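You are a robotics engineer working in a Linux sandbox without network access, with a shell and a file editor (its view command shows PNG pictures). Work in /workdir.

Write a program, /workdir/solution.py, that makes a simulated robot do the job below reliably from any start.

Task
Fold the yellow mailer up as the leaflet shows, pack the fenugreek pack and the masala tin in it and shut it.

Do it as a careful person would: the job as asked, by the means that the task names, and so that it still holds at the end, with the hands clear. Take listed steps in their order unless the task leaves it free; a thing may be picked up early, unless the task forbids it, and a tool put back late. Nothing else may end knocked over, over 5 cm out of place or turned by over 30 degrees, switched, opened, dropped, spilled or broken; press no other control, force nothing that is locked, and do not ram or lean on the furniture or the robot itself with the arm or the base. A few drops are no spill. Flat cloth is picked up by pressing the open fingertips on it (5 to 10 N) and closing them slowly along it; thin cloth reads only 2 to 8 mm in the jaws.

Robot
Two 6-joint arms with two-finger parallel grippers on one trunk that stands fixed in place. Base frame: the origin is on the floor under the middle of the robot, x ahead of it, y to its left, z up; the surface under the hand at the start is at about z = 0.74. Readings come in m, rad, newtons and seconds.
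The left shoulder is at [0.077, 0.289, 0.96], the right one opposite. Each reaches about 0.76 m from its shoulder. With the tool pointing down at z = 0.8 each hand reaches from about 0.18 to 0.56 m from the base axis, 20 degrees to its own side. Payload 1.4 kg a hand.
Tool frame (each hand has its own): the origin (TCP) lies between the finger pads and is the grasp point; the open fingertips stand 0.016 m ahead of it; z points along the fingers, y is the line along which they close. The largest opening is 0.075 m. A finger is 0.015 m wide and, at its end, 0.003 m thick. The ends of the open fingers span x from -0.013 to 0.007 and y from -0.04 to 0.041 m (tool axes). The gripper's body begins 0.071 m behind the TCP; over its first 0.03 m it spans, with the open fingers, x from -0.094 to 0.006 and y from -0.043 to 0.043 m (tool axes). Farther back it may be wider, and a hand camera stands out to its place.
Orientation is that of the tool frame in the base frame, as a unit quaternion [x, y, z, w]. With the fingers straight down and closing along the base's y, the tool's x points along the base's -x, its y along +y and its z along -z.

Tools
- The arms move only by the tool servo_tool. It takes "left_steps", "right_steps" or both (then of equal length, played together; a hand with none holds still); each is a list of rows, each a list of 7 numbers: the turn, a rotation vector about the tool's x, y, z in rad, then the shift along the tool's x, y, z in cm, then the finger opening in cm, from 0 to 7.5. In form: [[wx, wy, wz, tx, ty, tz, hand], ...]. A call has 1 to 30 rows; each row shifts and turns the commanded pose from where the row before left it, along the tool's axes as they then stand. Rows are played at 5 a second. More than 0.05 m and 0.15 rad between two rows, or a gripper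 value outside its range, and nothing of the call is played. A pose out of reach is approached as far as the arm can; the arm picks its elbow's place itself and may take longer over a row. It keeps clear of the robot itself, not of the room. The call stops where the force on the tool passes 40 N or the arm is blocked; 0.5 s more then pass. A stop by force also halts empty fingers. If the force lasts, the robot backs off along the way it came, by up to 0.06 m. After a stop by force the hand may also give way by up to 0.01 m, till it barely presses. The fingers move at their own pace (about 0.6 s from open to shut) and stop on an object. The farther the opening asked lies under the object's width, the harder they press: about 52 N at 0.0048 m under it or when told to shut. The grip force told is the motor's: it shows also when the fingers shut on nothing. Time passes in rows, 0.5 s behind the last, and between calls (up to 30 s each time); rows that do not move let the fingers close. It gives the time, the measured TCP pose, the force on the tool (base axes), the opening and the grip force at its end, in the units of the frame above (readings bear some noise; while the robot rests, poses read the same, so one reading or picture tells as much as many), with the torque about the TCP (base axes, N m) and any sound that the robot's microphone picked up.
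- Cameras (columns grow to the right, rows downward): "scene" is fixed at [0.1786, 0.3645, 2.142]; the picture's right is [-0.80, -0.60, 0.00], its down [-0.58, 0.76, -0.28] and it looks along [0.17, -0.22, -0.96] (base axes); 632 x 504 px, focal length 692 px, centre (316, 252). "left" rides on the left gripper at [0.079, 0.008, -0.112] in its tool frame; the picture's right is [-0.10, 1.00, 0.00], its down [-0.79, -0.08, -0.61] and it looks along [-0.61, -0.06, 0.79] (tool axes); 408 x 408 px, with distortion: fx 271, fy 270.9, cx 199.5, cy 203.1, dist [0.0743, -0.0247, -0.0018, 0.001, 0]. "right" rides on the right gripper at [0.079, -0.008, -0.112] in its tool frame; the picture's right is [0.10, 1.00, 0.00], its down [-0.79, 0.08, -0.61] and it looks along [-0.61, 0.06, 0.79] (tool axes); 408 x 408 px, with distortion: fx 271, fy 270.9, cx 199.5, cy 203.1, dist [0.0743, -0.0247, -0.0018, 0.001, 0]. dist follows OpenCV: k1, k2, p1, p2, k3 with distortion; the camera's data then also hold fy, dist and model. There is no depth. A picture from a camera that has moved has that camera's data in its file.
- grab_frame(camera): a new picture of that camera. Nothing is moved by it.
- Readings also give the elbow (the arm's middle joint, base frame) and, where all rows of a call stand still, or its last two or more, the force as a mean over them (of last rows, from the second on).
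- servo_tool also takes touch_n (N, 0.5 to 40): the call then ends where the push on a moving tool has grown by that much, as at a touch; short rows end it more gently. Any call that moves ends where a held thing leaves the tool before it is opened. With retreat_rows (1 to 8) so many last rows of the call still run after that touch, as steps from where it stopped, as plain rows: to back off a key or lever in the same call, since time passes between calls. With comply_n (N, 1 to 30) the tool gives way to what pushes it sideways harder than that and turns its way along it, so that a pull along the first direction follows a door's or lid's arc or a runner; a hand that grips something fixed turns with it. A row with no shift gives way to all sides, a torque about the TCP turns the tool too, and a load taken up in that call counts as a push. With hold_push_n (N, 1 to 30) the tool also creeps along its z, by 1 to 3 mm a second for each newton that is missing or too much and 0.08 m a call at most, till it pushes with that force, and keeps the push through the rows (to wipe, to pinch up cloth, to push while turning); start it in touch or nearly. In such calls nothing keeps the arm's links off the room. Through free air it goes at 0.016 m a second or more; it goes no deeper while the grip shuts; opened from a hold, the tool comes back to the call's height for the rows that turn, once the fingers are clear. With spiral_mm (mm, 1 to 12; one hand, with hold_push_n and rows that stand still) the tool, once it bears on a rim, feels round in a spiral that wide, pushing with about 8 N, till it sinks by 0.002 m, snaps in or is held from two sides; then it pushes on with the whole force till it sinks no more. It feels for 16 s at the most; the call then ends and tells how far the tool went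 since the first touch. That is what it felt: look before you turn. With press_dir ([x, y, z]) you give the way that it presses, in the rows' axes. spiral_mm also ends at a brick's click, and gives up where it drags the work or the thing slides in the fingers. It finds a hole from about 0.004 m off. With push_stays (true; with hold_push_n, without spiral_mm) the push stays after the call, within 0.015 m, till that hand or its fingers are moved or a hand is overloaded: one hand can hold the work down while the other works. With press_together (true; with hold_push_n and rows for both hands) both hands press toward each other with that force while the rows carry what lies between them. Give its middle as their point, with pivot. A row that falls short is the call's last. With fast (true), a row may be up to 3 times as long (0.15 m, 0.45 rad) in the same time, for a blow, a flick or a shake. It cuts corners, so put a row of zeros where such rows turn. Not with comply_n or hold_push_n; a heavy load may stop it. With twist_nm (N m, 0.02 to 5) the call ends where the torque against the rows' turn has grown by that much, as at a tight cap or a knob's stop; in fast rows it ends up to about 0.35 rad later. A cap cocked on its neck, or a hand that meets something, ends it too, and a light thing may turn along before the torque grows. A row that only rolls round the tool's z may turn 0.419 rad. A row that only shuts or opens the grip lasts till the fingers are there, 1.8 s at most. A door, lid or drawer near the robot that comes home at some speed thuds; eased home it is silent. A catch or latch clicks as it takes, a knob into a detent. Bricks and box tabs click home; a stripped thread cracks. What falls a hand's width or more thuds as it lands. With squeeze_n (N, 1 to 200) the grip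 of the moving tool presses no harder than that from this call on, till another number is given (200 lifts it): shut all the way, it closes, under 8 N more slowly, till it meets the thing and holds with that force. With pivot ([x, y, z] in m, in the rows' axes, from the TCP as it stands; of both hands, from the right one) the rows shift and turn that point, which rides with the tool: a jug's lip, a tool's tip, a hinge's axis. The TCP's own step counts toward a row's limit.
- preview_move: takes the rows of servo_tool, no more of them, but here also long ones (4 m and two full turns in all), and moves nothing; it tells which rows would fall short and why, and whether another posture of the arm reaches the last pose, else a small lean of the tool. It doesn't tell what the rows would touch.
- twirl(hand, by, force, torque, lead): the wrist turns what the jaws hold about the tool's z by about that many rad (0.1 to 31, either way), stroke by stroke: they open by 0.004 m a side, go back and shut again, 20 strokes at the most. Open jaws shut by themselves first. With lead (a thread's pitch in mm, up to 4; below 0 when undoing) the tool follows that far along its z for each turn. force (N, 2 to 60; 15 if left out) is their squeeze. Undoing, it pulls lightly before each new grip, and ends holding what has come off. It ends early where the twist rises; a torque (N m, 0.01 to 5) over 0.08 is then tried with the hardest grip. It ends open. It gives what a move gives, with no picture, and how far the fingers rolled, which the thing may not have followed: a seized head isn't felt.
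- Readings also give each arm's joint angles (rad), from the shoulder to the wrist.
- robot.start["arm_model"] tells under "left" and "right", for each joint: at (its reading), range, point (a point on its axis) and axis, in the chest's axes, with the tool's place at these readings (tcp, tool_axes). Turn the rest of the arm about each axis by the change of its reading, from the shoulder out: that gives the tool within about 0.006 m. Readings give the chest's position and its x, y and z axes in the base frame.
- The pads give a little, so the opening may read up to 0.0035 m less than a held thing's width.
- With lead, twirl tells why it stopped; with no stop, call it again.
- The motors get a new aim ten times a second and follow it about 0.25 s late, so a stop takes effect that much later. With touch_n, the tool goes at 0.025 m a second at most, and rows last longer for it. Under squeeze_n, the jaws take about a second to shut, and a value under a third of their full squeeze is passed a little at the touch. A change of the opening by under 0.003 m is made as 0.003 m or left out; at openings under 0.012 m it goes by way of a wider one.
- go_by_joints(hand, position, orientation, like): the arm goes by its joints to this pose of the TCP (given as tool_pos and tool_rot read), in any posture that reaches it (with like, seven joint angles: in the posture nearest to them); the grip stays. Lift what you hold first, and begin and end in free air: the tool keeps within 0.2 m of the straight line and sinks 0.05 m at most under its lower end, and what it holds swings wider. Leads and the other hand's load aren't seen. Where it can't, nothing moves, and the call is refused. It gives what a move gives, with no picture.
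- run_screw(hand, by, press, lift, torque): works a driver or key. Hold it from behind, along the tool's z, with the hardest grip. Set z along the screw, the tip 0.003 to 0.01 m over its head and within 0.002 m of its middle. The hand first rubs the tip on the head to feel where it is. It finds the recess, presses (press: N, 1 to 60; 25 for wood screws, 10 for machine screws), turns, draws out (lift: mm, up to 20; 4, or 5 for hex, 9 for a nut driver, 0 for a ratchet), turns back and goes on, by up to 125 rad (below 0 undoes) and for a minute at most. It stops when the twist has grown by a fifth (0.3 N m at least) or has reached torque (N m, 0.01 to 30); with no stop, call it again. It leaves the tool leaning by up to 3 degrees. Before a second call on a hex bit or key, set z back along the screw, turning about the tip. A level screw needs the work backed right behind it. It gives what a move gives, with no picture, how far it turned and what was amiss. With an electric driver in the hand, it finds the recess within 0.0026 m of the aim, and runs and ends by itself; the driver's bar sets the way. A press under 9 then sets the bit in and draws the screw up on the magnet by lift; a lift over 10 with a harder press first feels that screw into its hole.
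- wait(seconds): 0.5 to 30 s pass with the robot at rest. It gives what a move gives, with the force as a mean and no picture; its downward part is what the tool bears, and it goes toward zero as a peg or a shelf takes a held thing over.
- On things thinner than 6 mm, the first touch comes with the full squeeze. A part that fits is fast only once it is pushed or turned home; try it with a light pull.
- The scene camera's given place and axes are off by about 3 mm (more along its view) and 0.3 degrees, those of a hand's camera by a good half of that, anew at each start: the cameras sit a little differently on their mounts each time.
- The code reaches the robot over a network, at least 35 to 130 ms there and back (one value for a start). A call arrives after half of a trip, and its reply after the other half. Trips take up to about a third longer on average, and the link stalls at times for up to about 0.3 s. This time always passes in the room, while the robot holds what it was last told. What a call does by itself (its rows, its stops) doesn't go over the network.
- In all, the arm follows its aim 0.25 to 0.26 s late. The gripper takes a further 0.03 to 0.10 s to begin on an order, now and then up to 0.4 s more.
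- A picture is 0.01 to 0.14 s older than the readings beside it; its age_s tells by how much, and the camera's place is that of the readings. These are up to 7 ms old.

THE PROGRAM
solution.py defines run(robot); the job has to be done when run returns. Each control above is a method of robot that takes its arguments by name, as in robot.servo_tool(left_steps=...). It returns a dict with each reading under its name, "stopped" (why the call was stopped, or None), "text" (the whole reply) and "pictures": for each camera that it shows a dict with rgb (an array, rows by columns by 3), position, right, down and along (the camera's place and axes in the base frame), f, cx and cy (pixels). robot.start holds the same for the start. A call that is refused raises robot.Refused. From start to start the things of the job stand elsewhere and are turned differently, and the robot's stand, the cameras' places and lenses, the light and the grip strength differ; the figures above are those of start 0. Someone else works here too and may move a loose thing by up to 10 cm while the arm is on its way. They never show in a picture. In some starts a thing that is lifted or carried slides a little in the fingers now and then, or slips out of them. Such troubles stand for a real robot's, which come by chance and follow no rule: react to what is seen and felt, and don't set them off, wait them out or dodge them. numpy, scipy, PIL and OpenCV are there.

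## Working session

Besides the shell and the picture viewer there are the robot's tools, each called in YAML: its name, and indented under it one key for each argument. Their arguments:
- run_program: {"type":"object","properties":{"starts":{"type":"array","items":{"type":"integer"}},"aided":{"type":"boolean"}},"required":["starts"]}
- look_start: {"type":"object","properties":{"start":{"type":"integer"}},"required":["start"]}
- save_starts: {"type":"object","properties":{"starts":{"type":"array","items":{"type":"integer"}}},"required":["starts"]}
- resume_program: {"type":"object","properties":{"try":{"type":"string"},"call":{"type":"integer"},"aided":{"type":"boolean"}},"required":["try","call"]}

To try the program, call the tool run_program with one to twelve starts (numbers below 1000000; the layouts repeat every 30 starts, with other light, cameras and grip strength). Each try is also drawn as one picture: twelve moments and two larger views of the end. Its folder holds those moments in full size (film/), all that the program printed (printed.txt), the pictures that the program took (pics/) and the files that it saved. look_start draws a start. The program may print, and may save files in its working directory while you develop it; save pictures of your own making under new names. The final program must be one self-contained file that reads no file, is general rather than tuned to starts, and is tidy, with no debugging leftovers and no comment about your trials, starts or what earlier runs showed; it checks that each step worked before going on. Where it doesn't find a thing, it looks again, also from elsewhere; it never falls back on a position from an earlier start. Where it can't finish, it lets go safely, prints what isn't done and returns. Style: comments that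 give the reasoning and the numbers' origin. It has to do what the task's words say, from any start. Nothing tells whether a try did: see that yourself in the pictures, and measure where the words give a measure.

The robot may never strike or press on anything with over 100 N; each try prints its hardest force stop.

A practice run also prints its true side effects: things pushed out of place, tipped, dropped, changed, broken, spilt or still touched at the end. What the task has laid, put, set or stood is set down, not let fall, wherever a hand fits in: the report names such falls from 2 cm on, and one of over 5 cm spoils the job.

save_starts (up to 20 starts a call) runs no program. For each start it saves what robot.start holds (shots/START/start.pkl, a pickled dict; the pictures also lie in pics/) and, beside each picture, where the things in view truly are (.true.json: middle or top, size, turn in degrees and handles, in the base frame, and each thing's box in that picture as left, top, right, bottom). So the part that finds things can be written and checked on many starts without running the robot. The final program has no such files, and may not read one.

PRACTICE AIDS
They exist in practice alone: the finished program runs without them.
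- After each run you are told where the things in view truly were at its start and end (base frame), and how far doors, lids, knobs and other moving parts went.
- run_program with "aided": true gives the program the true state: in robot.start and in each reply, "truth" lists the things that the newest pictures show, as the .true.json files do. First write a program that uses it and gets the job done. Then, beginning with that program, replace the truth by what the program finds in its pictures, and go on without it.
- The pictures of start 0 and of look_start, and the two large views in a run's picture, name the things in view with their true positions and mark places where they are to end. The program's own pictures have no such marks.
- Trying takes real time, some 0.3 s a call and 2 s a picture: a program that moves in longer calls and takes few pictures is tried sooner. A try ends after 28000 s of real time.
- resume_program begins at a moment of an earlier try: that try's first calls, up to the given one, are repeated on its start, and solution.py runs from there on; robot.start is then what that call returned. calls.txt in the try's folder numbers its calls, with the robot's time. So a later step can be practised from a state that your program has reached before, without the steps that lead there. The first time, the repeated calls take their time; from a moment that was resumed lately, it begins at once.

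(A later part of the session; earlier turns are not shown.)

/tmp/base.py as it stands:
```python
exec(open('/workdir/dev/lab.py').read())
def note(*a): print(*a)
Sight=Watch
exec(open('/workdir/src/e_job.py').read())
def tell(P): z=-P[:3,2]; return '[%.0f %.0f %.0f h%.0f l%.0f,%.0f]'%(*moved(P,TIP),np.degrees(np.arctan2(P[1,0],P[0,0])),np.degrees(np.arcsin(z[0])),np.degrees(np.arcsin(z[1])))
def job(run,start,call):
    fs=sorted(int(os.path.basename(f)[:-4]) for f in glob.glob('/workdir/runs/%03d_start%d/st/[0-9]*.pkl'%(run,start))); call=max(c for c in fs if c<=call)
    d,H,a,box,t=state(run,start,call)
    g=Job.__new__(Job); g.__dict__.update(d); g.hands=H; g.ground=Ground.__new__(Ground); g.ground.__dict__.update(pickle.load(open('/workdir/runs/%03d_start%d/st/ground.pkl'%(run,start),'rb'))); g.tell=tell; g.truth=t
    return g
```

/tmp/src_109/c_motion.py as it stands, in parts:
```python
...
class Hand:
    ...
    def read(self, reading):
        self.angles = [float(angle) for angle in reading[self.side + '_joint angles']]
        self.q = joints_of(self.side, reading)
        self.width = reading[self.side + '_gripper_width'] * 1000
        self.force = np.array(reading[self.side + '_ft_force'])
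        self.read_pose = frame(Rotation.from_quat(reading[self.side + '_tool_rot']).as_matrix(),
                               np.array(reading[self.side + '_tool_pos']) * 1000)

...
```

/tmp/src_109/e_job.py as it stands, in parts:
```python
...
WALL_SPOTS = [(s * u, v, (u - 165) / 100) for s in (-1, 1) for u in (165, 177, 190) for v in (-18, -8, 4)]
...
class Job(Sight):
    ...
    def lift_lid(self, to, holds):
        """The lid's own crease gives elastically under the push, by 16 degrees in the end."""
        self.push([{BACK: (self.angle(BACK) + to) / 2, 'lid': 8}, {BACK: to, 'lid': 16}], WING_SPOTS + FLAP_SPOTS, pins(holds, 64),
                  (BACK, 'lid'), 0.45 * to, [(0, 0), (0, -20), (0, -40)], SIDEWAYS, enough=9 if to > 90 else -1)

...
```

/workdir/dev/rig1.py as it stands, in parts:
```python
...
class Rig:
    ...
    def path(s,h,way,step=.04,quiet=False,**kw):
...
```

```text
truly, at the start (base frame, m): yellow mailer middle [0.442, 0.191, 0.741], turned -71.0 degrees; fenugreek pack middle [0.507, -0.163, 0.758], turned 62.0 degrees; yellow mailer inside top [0.446, 0.192, 0.743], turned -71.0 degrees; masala tin middle [0.59, -0.207, 0.758], turned 62.0 degrees; yellow mailer front wall middle [0.354, 0.161, 0.741], turned to 0.0 degrees (shut 90.0, open 0.0); yellow mailer left front ear middle [0.314, 0.282, 0.741], turned to -0.0 degrees (shut 90.0, open 0.0); yellow mailer left outer wall middle [0.399, 0.319, 0.741], turned to 0.0 degrees (shut 90.0, open 0.0); yellow mailer left wall top middle [0.388, 0.352, 0.741], turned to 0.0 degrees (shut 90.0, open 0.0); yellow mailer right front ear middle [0.396, 0.041, 0.741], turned to -0.0 degrees (shut 90.0, open 0.0); yellow mailer left inner wall middle [0.377, 0.384, 0.741], turned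 to 0.0 degrees (shut 90.0, open 0.0); yellow mailer back wall middle [0.53, 0.22, 0.741], turned to -0.0 degrees (shut 90.0, open 0.0); yellow mailer left back ear middle [0.488, 0.341, 0.741], turned to 0.0 degrees (shut 90.0, open 0.0); yellow mailer right outer wall middle [0.485, 0.063, 0.741], turned to 0.0 degrees (shut 90.0, open 0.0); yellow mailer right wall top middle [0.496, 0.03, 0.741], turned to 0.0 degrees (shut 90.0, open 0.0); yellow mailer right back ear middle [0.57, 0.099, 0.741], turned to 0.0 degrees (shut 90.0, open 0.0); yellow mailer right inner wall middle [0.507, -0.003, 0.741], turned to 0.0 degrees (shut 90.0, open 0.0)
truly, at the end (base frame, m): yellow mailer middle [0.421, 0.082, 0.741], turned -138.0 degrees; bamboo board middle [0.548, -0.185, 0.744], turned 62.0 degrees; yellow mailer right wall top middle [0.346, 0.015, 0.804], turned to 91.4 degrees (shut 90.0, open 0.0); yellow mailer back wall middle [0.461, 0.037, 0.773], turned to 91.2 degrees (shut 90.0, open 0.0); yellow mailer right lid wing middle [0.352, 0.02, 0.779], turned to 89.0 degrees (shut 90.0, open 0.0); yellow mailer right outer wall middle [0.344, 0.013, 0.773], turned to 89.6 degrees (shut 90.0, open 0.0); yellow mailer right inner wall middle [0.349, 0.018, 0.773], turned to 88.0 degrees (shut 90.0, open 0.0); yellow mailer lid middle [0.421, 0.082, 0.802], turned to 91.0 degrees (shut 90.0, open 0.0); yellow mailer front wall middle [0.379, 0.128, 0.773], turned to 89.2 degrees (shut 90.0, open 0.0); yellow mailer left wall top middle [0.495, 0.149, 0.805], turned to 87.2 degrees (shut 90.0, open 0.0); yellow mailer tuck flap middle [0.381, 0.126, 0.772], turned to 88.6 degrees (shut 90.0, open 0.0); yellow mailer left inner wall middle [0.493, 0.146, 0.774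], turned to 92.2 degrees (shut 90.0, open 0.0); yellow mailer left outer wall middle [0.498, 0.151, 0.773], turned to 89.6 degrees (shut 90.0, open 0.0); yellow t-shirt middle [0.633, -0.44, 0.772], its own corners (two of the hem, then the upper outer ends) [[0.554, -0.445, 0.741], [0.626, -0.437, 0.741], [0.682, -0.539, 0.741], [0.578, -0.363, 0.741]], the middle of its top edge [0.717, -0.463, 0.745], 21% lying open
truly, parts that move: yellow mailer front wall turns from 90 (shut) to 0 (open) degrees: 0 at the start, 0 to 139.4 on the way, 89.2 at the end; yellow mailer left front ear turns from 90 (shut) to 0 (open) degrees: -0 at the start, -6.7 to 137 on the way, 89.5 at the end; yellow mailer left outer wall turns from 90 (shut) to 0 (open) degrees: 0 at the start, -0.2 to 90.4 on the way, 89.6 at the end; yellow mailer left wall top turns from 90 (shut) to 0 (open) degrees: 0 at the start, -0.1 to 97.7 on the way, 87.2 at the end; yellow mailer right front ear turns from 90 (shut) to 0 (open) degrees: -0 at the start, -6.7 to 139.2 on the way, 89.5 at the end; yellow mailer left inner wall turns from 90 (shut) to 0 (open) degrees: 0 at the start, -0.1 to 108.1 on the way, 92.2 at the end; yellow mailer back wall turns from 90 (shut) to 0 (open) degrees: -0 at the start, -0 to 141.1 on the way, 91.2 at the end; yellow mailer left back ear turns from 90 (shut) to 0 (open) degrees: 0 at the start, -10.6 to 141.5 on the way, 89.5 at the end

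start 90: the program ran to its end; ended at 1532 s after 854 calls; force stops 0; side effects: none; picture: runs/109_start90/film.png
truly, at the start (base frame, m): yellow mailer middle [0.398, 0.166, 0.741], turned -63.0 degrees; fenugreek pack middle [0.498, -0.222, 0.758], turned -40.0 degrees; yellow mailer inside top [0.402, 0.168, 0.743], turned -63.0 degrees; masala tin middle [0.438, -0.294, 0.758], turned -40.0 degrees; yellow mailer left inner wall middle [0.306, 0.348, 0.741], turned to 0.0 degrees (shut 90.0, open 0.0); yellow mailer left wall top middle [0.322, 0.318, 0.741], turned to 0.0 degrees (shut 90.0, open 0.0); yellow mailer left outer wall middle [0.338, 0.287, 0.741], turned to 0.0 degrees (shut 90.0, open 0.0); yellow mailer left back ear middle [0.423, 0.321, 0.741], turned to 0.0 degrees (shut 90.0, open 0.0); yellow mailer left front ear middle [0.259, 0.238, 0.741], turned to -0.0 degrees (shut 90.0, open 0.0); yellow t-shirt middle [0.633, -0.491, 0.772], its own corners (two of the hem, then the upper outer ends) [[0.554, -0.495, 0.741], [0.626, -0.487, 0.741], [0.682, -0.589, 0.741], [0.578, -0.414, 0.741]], the middle of its top edge [0.717, -0.514, 0.745], 21% lying open; yellow mailer left lid wing middle [0.512, 0.353, 0.741], turned to 0.0 degrees (shut 90.0, open 0.0); bamboo board middle [0.468, -0.258, 0.744], turned -40.0 degrees; yellow mailer back wall middle [0.482, 0.208, 0.741], turned to -0.0 degrees (shut 90.0, open 0.0); yellow mailer front wall middle [0.316, 0.124, 0.741], turned to 0.0 degrees (shut 90.0, open 0.0); yellow mailer lid middle [0.563, 0.249, 0.741], turned to -0.0 degrees (shut 90.0, open 0.0)
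truly, at the end (base frame, m): yellow mailer middle [0.42, 0.109, 0.741], turned -136.0 degrees; yellow mailer front wall middle [0.376, 0.153, 0.773], turned to 89.2 degrees (shut 90.0, open 0.0); yellow mailer tuck flap middle [0.378, 0.151, 0.772], turned to 88.6 degrees (shut 90.0, open 0.0); yellow mailer left wall top middle [0.491, 0.179, 0.805], turned to 90.2 degrees (shut 90.0, open 0.0); yellow mailer right wall top middle [0.348, 0.039, 0.804], turned to 93.7 degrees (shut 90.0, open 0.0); yellow mailer left lid wing middle [0.485, 0.172, 0.779], turned to 92.3 degrees (shut 90.0, open 0.0); yellow mailer left inner wall middle [0.489, 0.176, 0.773], turned to 89.1 degrees (shut 90.0, open 0.0); yellow mailer left outer wall middle [0.494, 0.181, 0.773], turned to 89.6 degrees (shut 90.0, open 0.0); yellow mailer lid middle [0.42, 0.108, 0.802], turned to 91.0 degrees (shut 90.0, open 0.0); yellow mailer back wall middle [0.462, 0.065, 0.773], turned to 91.2 degrees (shut 90.0, open 0.0); yellow mailer right lid wing middle [0.355, 0.045, 0.779], turned to 92.1 degrees (shut 90.0, open 0.0); yellow mailer right outer wall middle [0.346, 0.036, 0.773], turned to 89.6 degrees (shut 90.0, open 0.0); yellow mailer right inner wall middle [0.351, 0.041, 0.773], turned to 85.6 degrees (shut 90.0, open 0.0); bamboo board middle [0.468, -0.258, 0.744], turned -40.0 degrees; mailer leaflet middle [0.848, 0.05, 0.873], turned -98.0 degrees
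truly, parts that move: yellow mailer left inner wall turns from 90 (shut) to 0 (open) degrees: 0 at the start, -0.1 to 108.3 on the way, 89.1 at the end; yellow mailer left wall top turns from 90 (shut) to 0 (open) degrees: 0 at the start, -0.2 to 98.1 on the way, 90.2 at the end; yellow mailer left outer wall turns from 90 (shut) to 0 (open) degrees: 0 at the start, 0 to 90.4 on the way, 89.6 at the end; yellow mailer left back ear turns from 90 (shut) to 0 (open) degrees: 0 at the start, -15.7 to 140.1 on the way, 89.5 at the end; yellow mailer left front ear turns from 90 (shut) to 0 (open) degrees: -0 at the start, -6.3 to 141.3 on the way, 89.5 at the end; yellow mailer left lid wing turns from 90 (shut) to 0 (open) degrees: 0 at the start, -9.1 to 158.5 on the way, 92.3 at the end; yellow mailer back wall turns from 90 (shut) to 0 (open) degrees: -0 at the start, -0 to 143.4 on the way, 91.2 at the end; yellow mailer front wall turns from 90 (shut) to 0 (open) degrees: 0 at the start, 0 to 138.9 on the way, 89.2 at the end

start 91: the program ran to its end; ended at 1593 s after 806 calls; force stops 0; side effects: none; picture: runs/109_start91/film.png
truly, at the start (base frame, m): yellow mailer middle [0.367, 0.189, 0.741], turned -80.0 degrees; fenugreek pack middle [0.497, -0.226, 0.758], turned 131.0 degrees; yellow mailer inside top [0.371, 0.19, 0.743], turned -80.0 degrees; masala tin middle [0.567, -0.164, 0.758], turned 131.0 degrees; yellow mailer front wall middle [0.276, 0.172, 0.741], turned to 0.0 degrees (shut 90.0, open 0.0); yellow mailer right front ear middle [0.3, 0.047, 0.741], turned to -0.0 degrees (shut 90.0, open 0.0); yellow mailer left front ear middle [0.254, 0.298, 0.741], turned to -0.0 degrees (shut 90.0, open 0.0);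 yellow mailer right outer wall middle [0.391, 0.056, 0.741], turned to 0.0 degrees (shut 90.0, open 0.0); yellow t-shirt middle [0.583, -0.441, 0.772], its own corners (two of the hem, then the upper outer ends) [[0.504, -0.445, 0.741], [0.576, -0.437, 0.741], [0.632, -0.539, 0.741], [0.528, -0.364, 0.741]], the middle of its top edge [0.667, -0.464, 0.745], 21% lying open; yellow mailer left outer wall middle [0.343, 0.322, 0.741], turned to 0.0 degrees (shut 90.0, open 0.0); yellow mailer back wall middle [0.459, 0.206, 0.741], turned to -0.0 degrees (shut 90.0, open 0.0); yellow mailer right wall top middle [0.398, 0.022, 0.741], turned to 0.0 degrees (shut 90.0, open 0.0); yellow mailer left wall top middle [0.337, 0.356, 0.741], turned to 0.0 degrees (shut 90.0, open 0.0); yellow mailer right back ear middle [0.48, 0.08, 0.741], turned to 0.0 degrees (shut 90.0, open 0.0); yellow mailer right inner wall middle [0.404, -0.012, 0.741], turned to 0.0 degrees (shut 90.0, open 0.0); yellow mailer left back ear middle [0.435, 0.331, 0.741], turned to 0.0 degrees (shut 90.0, open 0.0)
truly, at the end (base frame, m): yellow mailer right wall top middle [0.419, -0.001, 0.804], turned to 92.1 degrees (shut 90.0, open 0.0); yellow mailer left wall top middle [0.365, 0.192, 0.805], turned to 86.0 degrees (shut 90.0, open 0.0); yellow mailer right outer wall middle [0.42, -0.004, 0.773], turned to 89.6 degrees (shut 90.0, open 0.0); yellow mailer right lid wing middle [0.417, 0.007, 0.779], turned to 89.9 degrees (shut 90.0, open 0.0); yellow mailer right inner wall middle [0.418, 0.003, 0.773], turned to 87.2 degrees (shut 90.0, open 0.0); yellow mailer left lid wing middle [0.368, 0.184, 0.779], turned to 90.7 degrees (shut 90.0, open 0.0); yellow mailer left inner wall middle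 [0.366, 0.189, 0.774], turned to 93.4 degrees (shut 90.0, open 0.0); yellow mailer left outer wall middle [0.364, 0.195, 0.773], turned to 89.6 degrees (shut 90.0, open 0.0); bamboo board middle [0.532, -0.195, 0.744], turned 131.0 degrees; yellow mailer lid middle [0.392, 0.096, 0.802], turned to 91.0 degrees (shut 90.0, open 0.0); yellow mailer back wall middle [0.451, 0.112, 0.773], turned to 91.2 degrees (shut 90.0, open 0.0); yellow mailer front wall middle [0.332, 0.079, 0.773], turned to 89.2 degrees (shut 90.0, open 0.0); yellow mailer tuck flap middle [0.335, 0.08, 0.772], turned to 88.6 degrees (shut 90.0, open 0.0); yellow t-shirt middle [0.583, -0.441, 0.772], its own corners (two of the hem, then the upper outer ends) [[0.504, -0.445, 0.741], [0.576, -0.437, 0.741], [0.632, -0.539, 0.741], [0.528, -0.364, 0.741]], the middle of its top edge [0.667, -0.464, 0.745], 21% lying open; mailer leaflet middle [0.785, 0.201, 0.873], turned -86.0 degrees
truly, parts that move: yellow mailer front wall turns from 90 (shut) to 0 (open) degrees: 0 at the start, 0 to 140.5 on the way, 89.2 at the end; yellow mailer right front ear turns from 90 (shut) to 0 (open) degrees: -0 at the start, -8.9 to 140.1 on the way, 89.5 at the end; yellow mailer left front ear turns from 90 (shut) to 0 (open) degrees: -0 at the start, -8.9 to 138 on the way, 89.5 at the end; yellow mailer right outer wall turns from 90 (shut) to 0 (open) degrees: 0 at the start, -0.4 to 90.4 on the way, 89.6 at the end; yellow mailer left outer wall turns from 90 (shut) to 0 (open) degrees: 0 at the start, 0 to 90.4 on the way, 89.6 at the end; yellow mailer back wall turns from 90 (shut) to 0 (open) degrees: -0 at the start, -0 to 142.3 on the way, 91.2 at the end; yellow mailer right wall top turns from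 90 (shut) to 0 (open) degrees: 0 at the start, 0 to 92.3 on the way, 92.1 at the end; yellow mailer left wall top turns from 90 (shut) to 0 (open) degrees: 0 at the start, 0 to 93.9 on the way, 86 at the end

start 108: the program ran to its end; ended at 1667 s after 879 calls; force stops 0; side effects: none; picture: runs/109_start108/film.png
truly, at the start (base frame, m): yellow mailer middle [0.435, 0.179, 0.741], turned -81.0 degrees; fenugreek pack middle [0.36, -0.187, 0.758], turned 117.0 degrees; yellow mailer inside top [0.439, 0.18, 0.743], turned -81.0 degrees; masala tin middle [0.444, -0.145, 0.758], turned 117.0 degrees; yellow mailer front wall middle [0.344, 0.164, 0.741], turned to 0.0 degrees (shut 90.0, open 0.0); yellow mailer left front ear middle [0.324, 0.29, 0.741], turned to -0.0 degrees (shut 90.0, open 0.0); yellow mailer left outer wall middle [0.413, 0.312, 0.741], turned to 0.0 degrees (shut 90.0, open 0.0); yellow mailer left wall top middle [0.408, 0.347, 0.741], turned to 0.0 degrees (shut 90.0, open 0.0); yellow mailer right front ear middle [0.365, 0.038, 0.741], turned to -0.0 degrees (shut 90.0, open 0.0); yellow mailer left inner wall middle [0.402, 0.38, 0.741], turned to 0.0 degrees (shut 90.0, open 0.0); yellow mailer back wall middle [0.527, 0.194, 0.741], turned to -0.0 degrees (shut 90.0, open 0.0); yellow mailer left back ear middle [0.505, 0.319, 0.741], turned to 0.0 degrees (shut 90.0, open 0.0); yellow mailer right outer wall middle [0.457, 0.046, 0.741], turned to 0.0 degrees (shut 90.0, open 0.0); yellow mailer right wall top middle [0.463, 0.011, 0.741], turned to 0.0 degrees (shut 90.0, open 0.0); yellow mailer right back ear middle [0.546, 0.068, 0.741], turned to 0.0 degrees (shut 90.0, open 0.0); yellow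 mailer right inner wall middle [0.468, -0.023, 0.741], turned to 0.0 degrees (shut 90.0, open 0.0)
truly, at the end (base frame, m): yellow mailer lid middle [0.427, 0.329, 0.815], turned to 78.9 degrees (shut 90.0, open 0.0); yellow mailer tuck flap middle [0.385, 0.371, 0.797], turned to 98.8 degrees (shut 90.0, open 0.0); yellow mailer front wall middle [0.383, 0.374, 0.773], turned to 89.9 degrees (shut 90.0, open 0.0); yellow mailer left wall top middle [0.498, 0.399, 0.805], turned to 85.3 degrees (shut 90.0, open 0.0); yellow mailer left lid wing middle [0.489, 0.397, 0.792], turned to 88.8 degrees (shut 90.0, open 0.0); yellow mailer right wall top middle [0.354, 0.26, 0.804], turned to 94.6 degrees (shut 90.0, open 0.0); yellow mailer right lid wing middle [0.357, 0.268, 0.792], turned to 88.9 degrees (shut 90.0, open 0.0); yellow mailer left inner wall middle [0.495, 0.397, 0.774], turned to 94.0 degrees (shut 90.0, open 0.0); yellow mailer left outer wall middle [0.5, 0.402, 0.773], turned to 89.6 degrees (shut 90.0, open 0.0); yellow mailer right inner wall middle [0.356, 0.262, 0.773], turned to 84.7 degrees (shut 90.0, open 0.0); yellow mailer right outer wall middle [0.351, 0.258, 0.773], turned to 89.6 degrees (shut 90.0, open 0.0); yellow mailer back wall middle [0.468, 0.286, 0.773], turned to 90.9 degrees (shut 90.0, open 0.0); bamboo board middle [0.403, -0.17, 0.744], turned 116.0 degrees; mailer leaflet middle [0.863, 0.145, 0.873], turned -81.0 degrees
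truly, parts that move: yellow mailer front wall turns from 90 (shut) to 0 (open) degrees: 0 at the start, 0 to 140 on the way, 89.9 at the end; yellow mailer left front ear turns from 90 (shut) to 0 (open) degrees: -0 at the start, -7.9 to 142.9 on the way, 89.5 at the end; yellow mailer left outer wall turns from 90 (shut) to 0 (open) degrees: 0 at the start, -0.5 to 90.4 on the way, 89.6 at the end; yellow mailer left wall top turns from 90 (shut) to 0 (open) degrees: 0 at the start, -0.1 to 97 on the way, 85.3 at the end; yellow mailer right front ear turns from 90 (shut) to 0 (open) degrees: -0 at the start, -7.9 to 139 on the way, 89.5 at the end; yellow mailer left inner wall turns from 90 (shut) to 0 (open) degrees: 0 at the start, -0.2 to 110.5 on the way, 94 at the end; yellow mailer back wall turns from 90 (shut) to 0 (open) degrees: -0 at the start, -0 to 143.4 on the way, 90.9 at the end; yellow mailer left back ear turns from 90 (shut) to 0 (open) degrees: 0 at the start, -15.9 to 145.5 on the way, 89.5 at the end
```

```bash
cd /workdir; cat v.sh; for s in 89 86; do echo "#$s"; tail -5 runs/109_start$s/printed.txt; tail -12 runs/109_start$s/out.txt | cut -c1-150; ls runs/109_start$s; done; echo; G='settle|look| F ' H=70 W=130 sh v.sh 109 103
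```

```text
# v.sh run pattern starts... : condensed logs
r=$1; shift; for s in "$@"; do echo "#### $s"; grep -vE "settle|look|^plan|item seen" runs/${r}_start$s/out.txt | sed -E "s/\(the readings are.*//; s/; the commanded pose.*//; s/stopped in row [0-9]+ \((left|right) hand\): //; s/the force on the tool passed its limit at/LIMIT/" | grep -vE "${G:-^zzz}" | cut -c1-${W:-130} | head -${H:-60}; done
#89
-- raise_front 140
drag [299.2 183.  -91.8] [360.  200.  -91.8]
161 == t=285 [374.  193.5 -95.6] q77  
plan 1.70 right room 16 [46 -81 44 h10 l45,-7]
166 r 50 -73 44 F 2 -3 10 w3 B(0 -4 1) FW=80
167 r 42 -25 28 F -0 -4 8 w3 B(-7 5 1) FW=138 LFE=-4 RFE=-4
168 wait B(-7 5 1) LFE=-6 RFE=-6
169 r 50 -68 47 F -0 1 5 w3 B(2 -5 1) FW=90 LFE=-1 RFE=-1
170 r 78 -72 82 F -3 1 -2 w44 B(2 -5 1) FW=81
175 == t=315 [369.8 192.8 -95.1] q75  
-- lid not lifted 0
-- lift_lid 136
calls.txt
film
film.png
ground.pkl139916108311248
ground.pkl139916114337408
out.txt
pics
printed.txt
solution.py
st
#86
-- front wall not lifted 3
-- raise_front 140 24
plan 1.58 right room 13 [15 -70 110 h23 l45,-17]
77 look r [ 1.4  0.4 -7.7] q85 of 154
80 r 39 -74 72 F -0 -2 4 w2 B(21 3 3) tilt12 B=12 FW=53 BW=38
81 r 20 -16 30 F 4 -2 10 w2 B(9 9 -1) B=0 FW=138 RFE=-4 LFE=-4
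82 wait B(9 9 -1) RFE=-5 LFE=-5
83 r 20 -65 50 F -2 1 8 w2 B(7 -3 -0) FW=88 RFE=-1 LFE=-1
84 r 44 -74 82 F -4 2 -1 w44 B(7 -3 -0) FW=80
89 == t=187 [339.2 184.1 -95. ] q80  
-- lid not lifted 0
-- lift_lid 136
calls.txt
film
film.png
ground.pkl139907278514896
ground.pkl139907285098112
out.txt
pics
printed.txt
solution.py
st

#### 103
8 == t=12 [301.  260.3 -91.3] q94  
-- back wall not lifted 0
 engaged -0.5 55.4
 levered 42 55.1
30 == t=51 [310.4 260.7 -93.4] q95 tilt17 
-- front wall not lifted 0
-- tip 0
45 == t=72 [310.3 260.9 -93.4] q94 tilt17 
-- front wall not lifted 1
-- tip 0
57 == t=97 [310.2 260.8 -93.4] q94 tilt17 B=17 
-- front wall not lifted 2
-- tip 0
69 == t=120 [311.1 260.9 -93.3] q89  
-- front wall not lifted 3
-- lift_lid 85
89 == t=171 [310.9 261.4 -93.3] q80  
-- front wall not lifted 4
-- tip 42
103 == t=195 [313.3 260.7 -93.3] q91 tilt41 
-- front wall not lifted 5
-- raise_front 120 32
119 == t=228 [306.7 257.4 -95.1] q77  
-- front wall not up 0
-- raise_front 140
TROUBLE no way to get at it
123 == t=231 [306.6 257.3 -95.1] q75  
-- lid in the way 0
-- lift_lid 85
142 == t=283 [306.3 257.1 -95.1] q78  
-- front wall not up 1
-- raise_front 135
TROUBLE no way to get at it
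147 == t=287 [306.3 257.1 -95.1] q78  
-- front wall not up 2
-- raise_front 130
TROUBLE no way to get at it
152 == t=292 [306.3 257.1 -95.1] q78  
-- front wall not up 3
-- raise_front 140
TROUBLE no way to get at it
157 == t=297 [306.3 257.2 -95.1] q77  
-- front wall not up 4
-- raise_front 135
TROUBLE no way to get at it
162 == t=302 [306.3 257.2 -95.1] q77  
-- front wall not up 5
-- raise_front 130
TROUBLE no way to get at it
167 == t=306 [306.2 257.2 -95.1] q78  
STAGE TROUBLE front wall not up
172 == t=310 [306.3 257.2 -95.1] q78  
-- front wall not up 0
-- raise_front 140
TROUBLE no way to get at it
177 == t=316 [306.2 257.2 -95.1] q77  
-- front wall not up 1
-- raise_front 135
TROUBLE no way to get at it
182 == t=320 [306.2 257.3 -95.1] q77  
-- front wall not up 2
-- raise_front 130
TROUBLE no way to get at it
187 == t=325 [306.2 257.3 -95.1] q77  
-- front wall not up 3
-- raise_front 140
TROUBLE no way to get at it
192 == t=330 [306.2 257.3 -95.1] q78  
-- front wall not up 4
-- raise_front 135
```

```bash
cd /workdir; cat runs/109_start86/printed.txt | tail; tail -3 runs/109_start86/calls.txt; ls -la --time-style=full-iso runs/109_start86/ runs/109_start86/st | awk '{print $7,$9}' | sort | tail -8; for s in 84 85 89 92 103 104 86 87 88 90 91 108; do echo $s $(ls -la --time-style=full-iso runs/109_start$s/film.png | awk '{print $7}'); done; cat > /tmp/t1.py <<'EOF'
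exec(open('/tmp/base.py').read())
import resource
g=job(109,86,89); g.used=[]; print(g.angles)
class Stop(Exception): pass
def drag(*a): print('drag',a[0]); raise Stop
def brace(*a): raise Stop
g.drag=drag; g.brace=brace; g.make_way=brace
t=time.time()
try: g.lift_lid(136,WALL_SPOTS)
except Stop: pass
print(time.time()-t, resource.getrusage(0).ru_maxrss/1e3)
EOF
timeout 300 python3 /tmp/t1.py
```

```text
87 187.0 s grab_frame
88 187.1 s grab_frame
89 187.2 s grab_frame
19:33:43.743390119 pics
19:33:44.616474062 .
19:33:44.616474062 st
19:33:44.620560476 89.pkl
19:33:44.624474063 out.txt
19:34:44.284476579 film
19:34:45.228476619 .
19:34:45.228476619 ..
84 00:00:00.000000000
85 00:00:00.000000000
89 00:00:00.000000000
92 00:00:00.000000000
103 00:00:00.000000000
104 00:00:00.000000000
86 00:00:00.000000000
87 00:00:00.000000000
88 00:00:00.000000000
90 00:00:00.000000000
91 00:00:00.000000000
108 00:00:00.000000000
{'floor': 0.0, 'front wall': 78.39221040550477, 'back wall': 38.28267679445903, 'lid': -0.8714727710657466, 'flap': -1.0156577048192932, 'left front ear': -0.8272973013287941, 'left back ear': -0.6833141873729819, 'left outer wall': -0.5516265165302969, 'left wall top': -0.3023887514026151, 'left inner wall': 0.16043190575202473, 'left wing': -0.11830064511287244, 'right front ear': -1.208101559428297, 'right back ear': -0.6389255611408178, 'right outer wall': -0.01886064499689851, 'right wall top': -0.8587428819402131, 'right inner wall': -0.34690151519266593, 'right wing': -0.45075838613426045}
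drag [ 360.  160. -125.]
48.80160427093506 932.416
```

```bash
cd /workdir; for s in 89 86 103 84 85 92 104 87 88 90 91 108; do echo $s $(stat -c %y runs/109_start$s/out.txt | cut -c12-21) $(stat -c %y runs/109_start$s/film | cut -c12-21)  $(stat -c %y runs/109_start$s | cut -c12-21); done; free -m; cat /sys/fs/cgroup/memory.max /sys/fs/cgroup/memory.peak /sys/fs/cgroup/memory.events /sys/fs/cgroup/cpu.max 2>/dev/null; dmesg 2>/dev/null | tail -5; cat runs/109_start89/printed.txt; ls -la runs/109_start84/log.pkl; df -h /workdir | tail -1
```

```text
89 19:36:29.5 19:37:46.2 19:37:47.5
86 19:33:44.6 19:34:44.2 19:34:45.2
103 19:37:44.8 19:37:55.3 19:37:56.9
84 20:10:11.7 20:10:46.2 20:10:46.2
85 21:48:17.4 21:49:33.8 21:49:34.5
92 20:16:38.7 20:17:17.7 20:17:17.8
104 20:07:02.8 20:07:39.1 20:07:39.2
87 20:05:08.7 20:05:41.7 20:05:41.8
88 20:08:51.5 20:09:24.4 20:09:24.5
90 20:08:41.1 20:09:17.2 20:09:17.2
91 20:12:18.7 20:12:58.1 20:12:58.2
108 20:13:26.3 20:14:05.7 20:14:05.8
               total        used        free      shared  buff/cache   available
Mem:            3984         395        3234          13         626        3589
Swap:              0           0           0
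-rw-r--r-- 1 agent agent 129067015 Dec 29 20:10 runs/109_start84/log.pkl
/dev/vda        252G   21G   61G  26% /
```

```bash
cd /workdir; python3 - <<'EOF'
import glob,os,numpy as np
for r in ('109_start85','109_start84','109_start92','103_start59','103_start56'):
    fs=sorted((int(os.path.basename(f)[:-4]),os.path.getmtime(f)) for f in glob.glob(f'runs/{r}/st/[0-9]*.pkl'))
    t=np.array([f[1] for f in fs]); d=np.diff(t); i=np.argsort(-d)[:8]
    print(r,'%.0f total'%(t[-1]-t[0]),'long gaps sum %.0f'%d[d>15].sum(),[(fs[k][0],round(d[k])) for k in i])
EOF
G='settle|look| F |^plan' H=150 W=110 sh v.sh 109 85 | grep -v "^-- [a-z_]* [0-9]*$" | sed -n '1,150p' | cut -c1-110 | awk 'NR>8' | head -110
```

```text
109_start85 8278 total long gaps sum 1262 [(100, 129), (86, 116), (333, 35), (1832, 32), (563, 31), (1773, 31), (1990, 30), (1674, 30)]
109_start84 2392 total long gaps sum 490 [(97, 121), (83, 113), (557, 41), (603, 33), (261, 30), (220, 28), (672, 20), (361, 20)]
109_start92 2793 total long gaps sum 381 [(147, 64), (759, 29), (634, 29), (602, 27), (646, 25), (868, 24), (767, 23), (694, 22)]
103_start59 1249 total long gaps sum 448 [(82, 67), (236, 63), (113, 55), (299, 52), (156, 49), (267, 38), (204, 26), (25, 23)]
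103_start56 2157 total long gaps sum 400 [(152, 91), (55, 56), (43, 45), (251, 39), (536, 25), (563, 24), (290, 21), (371, 17)]
drag [361.3  89.3 -92.5] [400.  240.  -92.5]
41 == t=78 [ 416.9  282.  -104.7] q84 tilt26 
57 == t=106 [ 417.3  278.8 -104.8] q87 tilt25 
-- front wall not up 0
drag [ 417.3  278.8 -104.8] [ 400.  240. -115.]
71 == t=132 [ 406.5  243.2 -114.2] q87 tilt27 
79 wait B(10 14 -2) RFE=-8 LFE=-8
86 == t=166 [ 412.4  231.6 -114.9] q80  
-- lid not lifted 0
drag [ 412.4  231.6 -114.9] [ 400.  200. -135.]
100 == t=217 [ 406.1  201.2 -134.2] q79  
119 == t=286 [ 398.   212.8 -138.2] q92  
-- back wall not up 0
137 == t=324 [ 385.8  231.7 -144.4] q90  !RBE~-0/8
-- back wall not up 1
154 == t=361 [ 377.3  250.8 -150.2] q90  !RBE~-0/9
-- back wall not up 0
drag [ 377.3  250.8 -150.2] [ 380.  200. -125.]
167 == t=387 [ 375.4  196.3 -124.9] q94  
185 == t=422 [ 360.4  213.7 -132.1] q91  !RBE~4/12
-- back wall not up 1
203 == t=459 [ 349.1  229.  -138.3] q92  
-- back wall not up 2
221 == t=499 [ 346.9  236.4 -140.7] q87  
-- left front ear not in 0
249 == t=552 [ 347.   236.2 -140.7] q89  
-- left back ear not in 0
drag [ 347.   236.2 -140.7] [400. 200. -95.]
263 == t=590 [400.9 196.1 -95.3] q91  
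drag [400.9 196.1 -95.3] [400.   0. -55.]
276 == t=632 [408.5   2.2 -55.5] q91  
305 == t=680 [408.6   2.  -55.5] q89  
-- right front ear not in 0
333 == t=726 [408.7   2.  -55.5] q87  
-- right back ear not in 0
drag [408.7   2.  -55.5] [ 400.  160. -105.]
347 == t=771 [ 401.3  162.9 -105.3] q88  
371 == t=813 [ 401.4  162.8 -105.3] q91  
-- right wall not lifted 0
393 == t=856 [ 399.3  164.7 -104.8] q90  
-- left wall not lifted 0
417 == t=899 [ 398.6  160.8 -106.2] q89  
-- right wall not locked 0
drag [ 398.6  160.8 -106.2] [420. 120. -85.]
431 == t=937 [429.6 118.8 -87.3] q89  
nudge ('flap', (68, 252)) [68 192 143 h-74 l72,-10]
468 !! ['the held thing left the tool
476 !! ['right hand out of reach, approached as far as the arm can: row 3 (row 3: the arm would meet the other
desync 61.30666757097082
501 == t=1050 [430.6 118.1 -87. ] q92  !RWT~48/37 !RIW~63/72
-- right wall not locked 1
nudge ('flap', (68, 252)) [68 136 178 h-66 l75,-0]
desync 13.688882265033937
563 == t=1168 [433.8 121.5 -86.4] q93 BW=75 !RWT~51/38 !RIW~62/72
-- right wall not locked 2
nudge ('flap', (68, 252)) [68 137 178 h-66 l75,-0]
599 !! ['the held thing left the tool
630 == t=1292 [434.9 124.  -85.7] q92 BW=75 !RWT~51/39 !RIW~63/73
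-- right wall not locked 3
nudge ('flap', (68, 252)) [68 141 177 h-60 l63,-10]
665 !! ['the held thing left the tool
696 == t=1411 [436.9 128.1 -85.5] q93 BW=75 !RWT~50/40 !RIW~64/73
-- right wall not locked 4
nudge ('flap', (68, 252)) [68 140 177 h-60 l63,-10]
759 == t=1523 [442.3 137.9 -82.9] q89  !RWT~50/40 !RIW~67/77
-- right wall not locked 5
nudge ('flap', (68, 252)) [68 144 175 h-74 l72,-10]
desync 37.027090797445545
827 == t=1631 [443.8 144.7 -82.9] q91 BW=75 !RWT~50/37 !RIW~66/77
-- left wall not locked 0
nudge ('flap', (-68, 252)) [-68 141 177 h-120 l-63,-10]
883 !! ['LIMIT 40 N 
TROUBLE the right arm was stopped: LIMIT 40 N 
892 == t=1749 [441.7 118.3 -74.9] q92 ROW=45 !LWT~49/35 !LIW~58/71 !RWT~46/37 !RIW~69/76
-- left wall not locked 1
drag [441.7 118.3 -74.9] [ 400.  200. -115.]
907 == t=1790 [ 392.5  206.8 -115.3] q93  !LWT~46/35 !LIW~63/71 !RWT~45/37
nudge ('right wing', (112, 216), (100, 216)) [113 136 138 h180 l-0,-10]
940 !! ['the held thing left the tool
971 == t=1898 [ 380.7  183.3 -105.4] q92  !LWT~49/37 !LIW~62/72 !RWT~49/39 !RIW~69/77
-- left wall not locked 2
nudge ('left wing', (-112, 216), (-100, 216)) [-112 137 138 h-0 l-14,-25]
1008 !! ['the held thing left the tool
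1010 !! ['stopped (left hand): the held thing left the tool
1042 == t=2013 [376.6 161.9 -94.7] q91 BW=73 !LWT~52/38 !LIW~60/72 !RFE~86/76
-- left wall not locked 3
drag [376.6 161.9 -94.7] [ 380.  160. -105.]
1055 == t=2046 [ 376.1  162.1 -105.2] q91  !LWT~52/38 !LIW~62/72
nudge ('left wing', (-112, 216), (-100, 216)) [-113 138 138 h-142 l-33,-20]
1115 == t=2145 [365.4 124.  -93.7] q93 BW=74 !LWT~53/39 !LIW~59/72
-- left wall not locked 4
drag [365.4 124.  -93.7] [ 380.  160. -105.]
1131 == t=2188 [ 377.8  161.2 -105.2] q90  !LWT~49/39
nudge ('left wing', (-112, 216), (-100, 216)) [-114 137 138 h-0 l-14,-25]
1166 !! ['the held thing left the tool
1197 == t=2296 [359.7 123.2 -91.8] q93 BW=74 !LWT~53/39 !LIW~60/73
-- left wall not locked 5
drag [359.7 123.2 -91.8] [ 380.  160. -105.]
1213 == t=2337 [ 374.3  163.6 -105.3] q91  !LWT~54/39 !LIW~60/73
nudge ('left wing', (-112, 216), (-100, 216)) [-113 134 139 h0 l-0,-10]
1274 == t=2446 [361.5 126.1 -93.2] q92 BW=74 !LWT~54/39 !LIW~58/73
STAGE TROUBLE right wall not locked
1281 == t=2458 [361.3 126.3 -93.4] q94  !LWT~55/39 !LIW~58/73
-- right wall not locked 0
drag [361.3 126.3 -93.4] [380. 120. -75.]
1294 == t=2492 [374.3 119.  -75.2] q92  !LWT~55/39 !LIW~57/72
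nudge ('flap', (68, 252)) [68 144 176 h-60 l63,-10]
1355 == t=2592 [377.7 126.5 -72.9] q93  !LWT~55/38 !LIW~59/73 !RWT~51/37 !RIW~66/76
-- right wall not locked 1
nudge ('flap', (68, 252)) [68 140 176 h-74 l72,-10]
```

```bash
cd /workdir; sed -n '/^-- lid not lifted 0/,/^-- left front ear/p' runs/109_start85/out.txt | grep -v settle | cut -c1-150; python3 /tmp/cb.py "back wall not up" BW 109
```

```text
-- lid not lifted 0
-- lift_lid 136
drag [ 412.4  231.6 -114.9] [ 400.  200. -135.]
90 look l [-0.3 -0.6  0. ] NOFIT
100 == t=217 [ 406.1  201.2 -134.2] q79  
plan 0.33 right room 15 [-177 -8 2 h45 l-22,-22] [111 209 50 h-24 l35,45]
106 look r [-5.7  5.5  5.8] q58 of 163
111 r 97 -61 98 F -1 2 2 w0 B(-4 -13 -3) RLW=4 L=6
113 r 124 153 157 F -0 -2 -1 w0 B(-4 -13 -3) BW=74 RLW=2 L=1
119 == t=286 [ 398.   212.8 -138.2] q92  
-- back wall not up 0
plan 0.21 right room 8 [-190 -8 2 h60 l-15,-27] [82 96 43 h-39 l40,45]
125 look r [-0.8  6.2  2.6] q86 of 175
129 r 119 24 5 F 9 8 15 w0 B(-3 -18 -5) BW=87 RBE=19
131 r 111 106 60 F -3 0 -2 w0 B(-3 -20 -6) BW=74 RBE=8
137 == t=324 [ 385.8  231.7 -144.4] q90  !RBE~-0/8
-- back wall not up 1
plan 0.17 right room 6 [-190 -8 2 h60 l-15,-27] [82 95 44 h-39 l24,45]
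146 r 110 29 4 F 7 7 10 w0 B(-4 -17 -5) BW=83 RBE=20
148 r 96 114 73 F -4 0 -0 w0 B(-3 -19 -5) BW=74 RBE=9
154 == t=361 [ 377.3  250.8 -150.2] q90  !RBE~-0/9
-- back wall not up 0
drag [ 377.3  250.8 -150.2] [ 380.  200. -125.]
162 l 100 1 41 F -3 1 0 w3 B(29 47 25) BW=69
167 == t=387 [ 375.4  196.3 -124.9] q94  
plan 0.53 right room 5 [-177 -8 2 h30 l-27,-15] [82 95 44 h-70 l29,32]
177 r 113 23 3 F 5 6 10 w0 B(-5 -18 -6) BW=84 RBE=25
179 r 104 107 75 F -3 2 -0 w0 B(-6 -22 -7) BW=74 RBE=12
185 == t=422 [ 360.4  213.7 -132.1] q91  !RBE~4/12
-- back wall not up 1
plan 0.49 right room 5 [-177 -8 2 h45 l-22,-22] [82 96 44 h-70 l29,32]
195 r 115 24 4 F 6 7 11 w0 B(-4 -18 -6) BW=83 RBE=29
197 r 100 107 78 F -3 1 -2 w0 B(-4 -18 -6) BW=74 RBE=20
203 == t=459 [ 349.1  229.  -138.3] q92  
-- back wall not up 2
plan 0.45 right room 6 [-177 -8 2 h45 l-22,-22] [82 96 43 h-38 l35,45]
213 r 111 23 3 F 8 6 9 w0 B(-3 -16 -4) RBE=46
215 r 105 115 67 F -3 -0 -3 w0 B(-4 -7 -2) BW=65 RBE=25
221 == t=499 [ 346.9  236.4 -140.7] q87  
-- left front ear not in 0
109 04 0 (375 279 -134) 0.17 r 6 [-190 -8 2 h60 l-15,-27] [82 95 44 h-39 l24,45] BW 76>139>80 B(1 -4 -1) 
109 04 1 (371 282 -136) 0.35 r 9 [-190 -8 2 h60 l-15,-27] [82 91 46 h-24 l35,45] BW 80>138>80 B(0 -12 -3) 
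109 04 0 (363 292 -140) 0.35 r 9 [-190 -8 2 h60 l-15,-27] [82 91 46 h-24 l35,45] BW 80>95>80 B(5 -20 -6) 
109 08 0 (369 234 -125) 0.66 r 9 [-177 -18 2 h30 l-27,-15] [82 94 44 h-24 l35,45] BW 77>79>77 B(3 -19 -6) 
109 08 1 (352 242 -130) 0.59 r 9 [-177 -8 2 h45 l-22,-22] [82 93 45 h-24 l35,45] BW 77>79>77 B(4 -20 -5) 
109 08 0 (336 251 -136) 0.55 r 7 [-177 -8 2 h45 l-22,-22] [82 94 44 h-21 l24,45] BW 77>136>78 B(1 -12 -3) 
109 08 1 (326 258 -140) 0.49 r 7 [-190 -18 1 h-60 l-8,14] [-82 94 44 h-39 l40,45] BW 78>80>78 B(1 -10 -2) 
109 08 2 (321 264 -142) 0.54 r 7 [-190 -18 1 h-60 l-8,14] [-82 94 45 h-39 l40,45] BW 78>143>83  
109 84 0 (421 200 -126) 0.42 r 5 [-177 -18 2 h30 l-27,-15] [82 95 44 h-70 l29,32] BW 76>141>81 B(-0 -9 -2) 
109 84 1 (415 206 -129) 0.56 r 9 [-177 -8 2 h45 l-22,-22] [82 90 47 h-24 l35,45] BW 81>140>81 B(-1 -20 -5) 
109 85 0 (398 213 -138) 0.21 r 8 [-190 -8 2 h60 l-15,-27] [82 96 43 h-39 l40,45] BW 74>87>74 B(-3 -20 -6) 
109 85 1 (386 232 -144) 0.17 r 6 [-190 -8 2 h60 l-15,-27] [82 95 44 h-39 l24,45] BW 74>83>74 B(-3 -19 -5) 
109 85 0 d(375 196 -125) 0.53 r 5 [-177 -8 2 h30 l-27,-15] [82 95 44 h-70 l29,32] BW 74>84>74 B(-6 -22 -7) 
109 85 1 (360 214 -132) 0.49 r 5 [-177 -8 2 h45 l-22,-22] [82 96 44 h-70 l29,32] BW 74>83>74 B(-4 -18 -6) 
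109 85 2 (349 229 -138) 0.45 r 6 [-177 -8 2 h45 l-22,-22] [82 96 43 h-38 l35,45] BW 74>65>65 B(-4 -7 -2) 
109 87 0 (405 204 -115) 0.32 r 5 [-177 -18 2 h15 l-31,-8] [82 97 43 h-63 l44,32] BW 76>138>79 B(1 -12 -3) 
109 87 1 (393 207 -118) 0.51 r 6 [-177 -18 2 h15 l-31,-8] [82 94 45 h-70 l29,32] BW 79>144>83 B(-0 -5 -1) 
109 88 0 (420 200 -114) 0.23 r 5 [-177 -18 2 h30 l-27,-15] [82 97 42 h-63 l44,32] BW 76>79>76 B(-0 -29 -8) 
109 88 1 (393 208 -122) 0.48 r 5 [-177 -18 2 h30 l-27,-15] [82 97 43 h-70 l29,32] BW 76>87>76 B(-1 -31 -9) 
109 88 0 (368 222 -132) 0.42 r 8 [-177 -8 2 h45 l-22,-22] [82 96 43 h-39 l40,45] BW 76>132>77 B(-2 -18 -5) 
109 88 1 (354 234 -137) 0.50 r 7 [-177 -8 2 h45 l-22,-22] [82 94 44 h-24 l35,45] BW 77>137>78 B(-2 -16 -4) 
109 88 2 (345 247 -142) 0.42 r 6 [-177 -8 2 h45 l-22,-22] [82 94 45 h-39 l24,45] BW 78>141>81 B(-1 -6 -2) 
109 90 0 (361 166 -125) 0.55 r 8 [-177 -18 2 h15 l-31,-8] [82 93 44 h-24 l35,45] BW 77>139>79 B(0 -20 -5) 
109 90 1 (344 176 -131) 0.60 r 9 [-177 -18 2 h30 l-27,-15] [82 91 46 h-24 l35,45] BW 79>141>80 B(-1 -20 -6) 
109 90 0 (328 190 -138) 0.59 r 7 [-190 -18 1 h-60 l-8,14] [-82 90 47 h-22 l30,45] BW 80>143>83  
109 91 0 (397 319 -126) 0.17 r 8 [-190 -8 2 h60 l-15,-27] [82 96 43 h-39 l40,45] BW 77>84>77 B(-3 -27 -6) 
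109 91 1 (378 337 -133) -0.23 r 5 [-190 -8 2 h60 l-15,-27] [82 95 44 h-70 l29,32] BW 77>142>82 B(-2 -6 -1) 
109 91 0 d(381 313 -126) 0.37 r 9 [-190 -8 2 h60 l-15,-27] [82 91 46 h-24 l35,45] BW 82>85>82 B(-2 -24 -5) 
109 92 0 (350 297 -132) 0.45 r 6 [-177 -8 2 h45 l-22,-22] [82 95 44 h-70 l29,32] BW 77>145>84  
```

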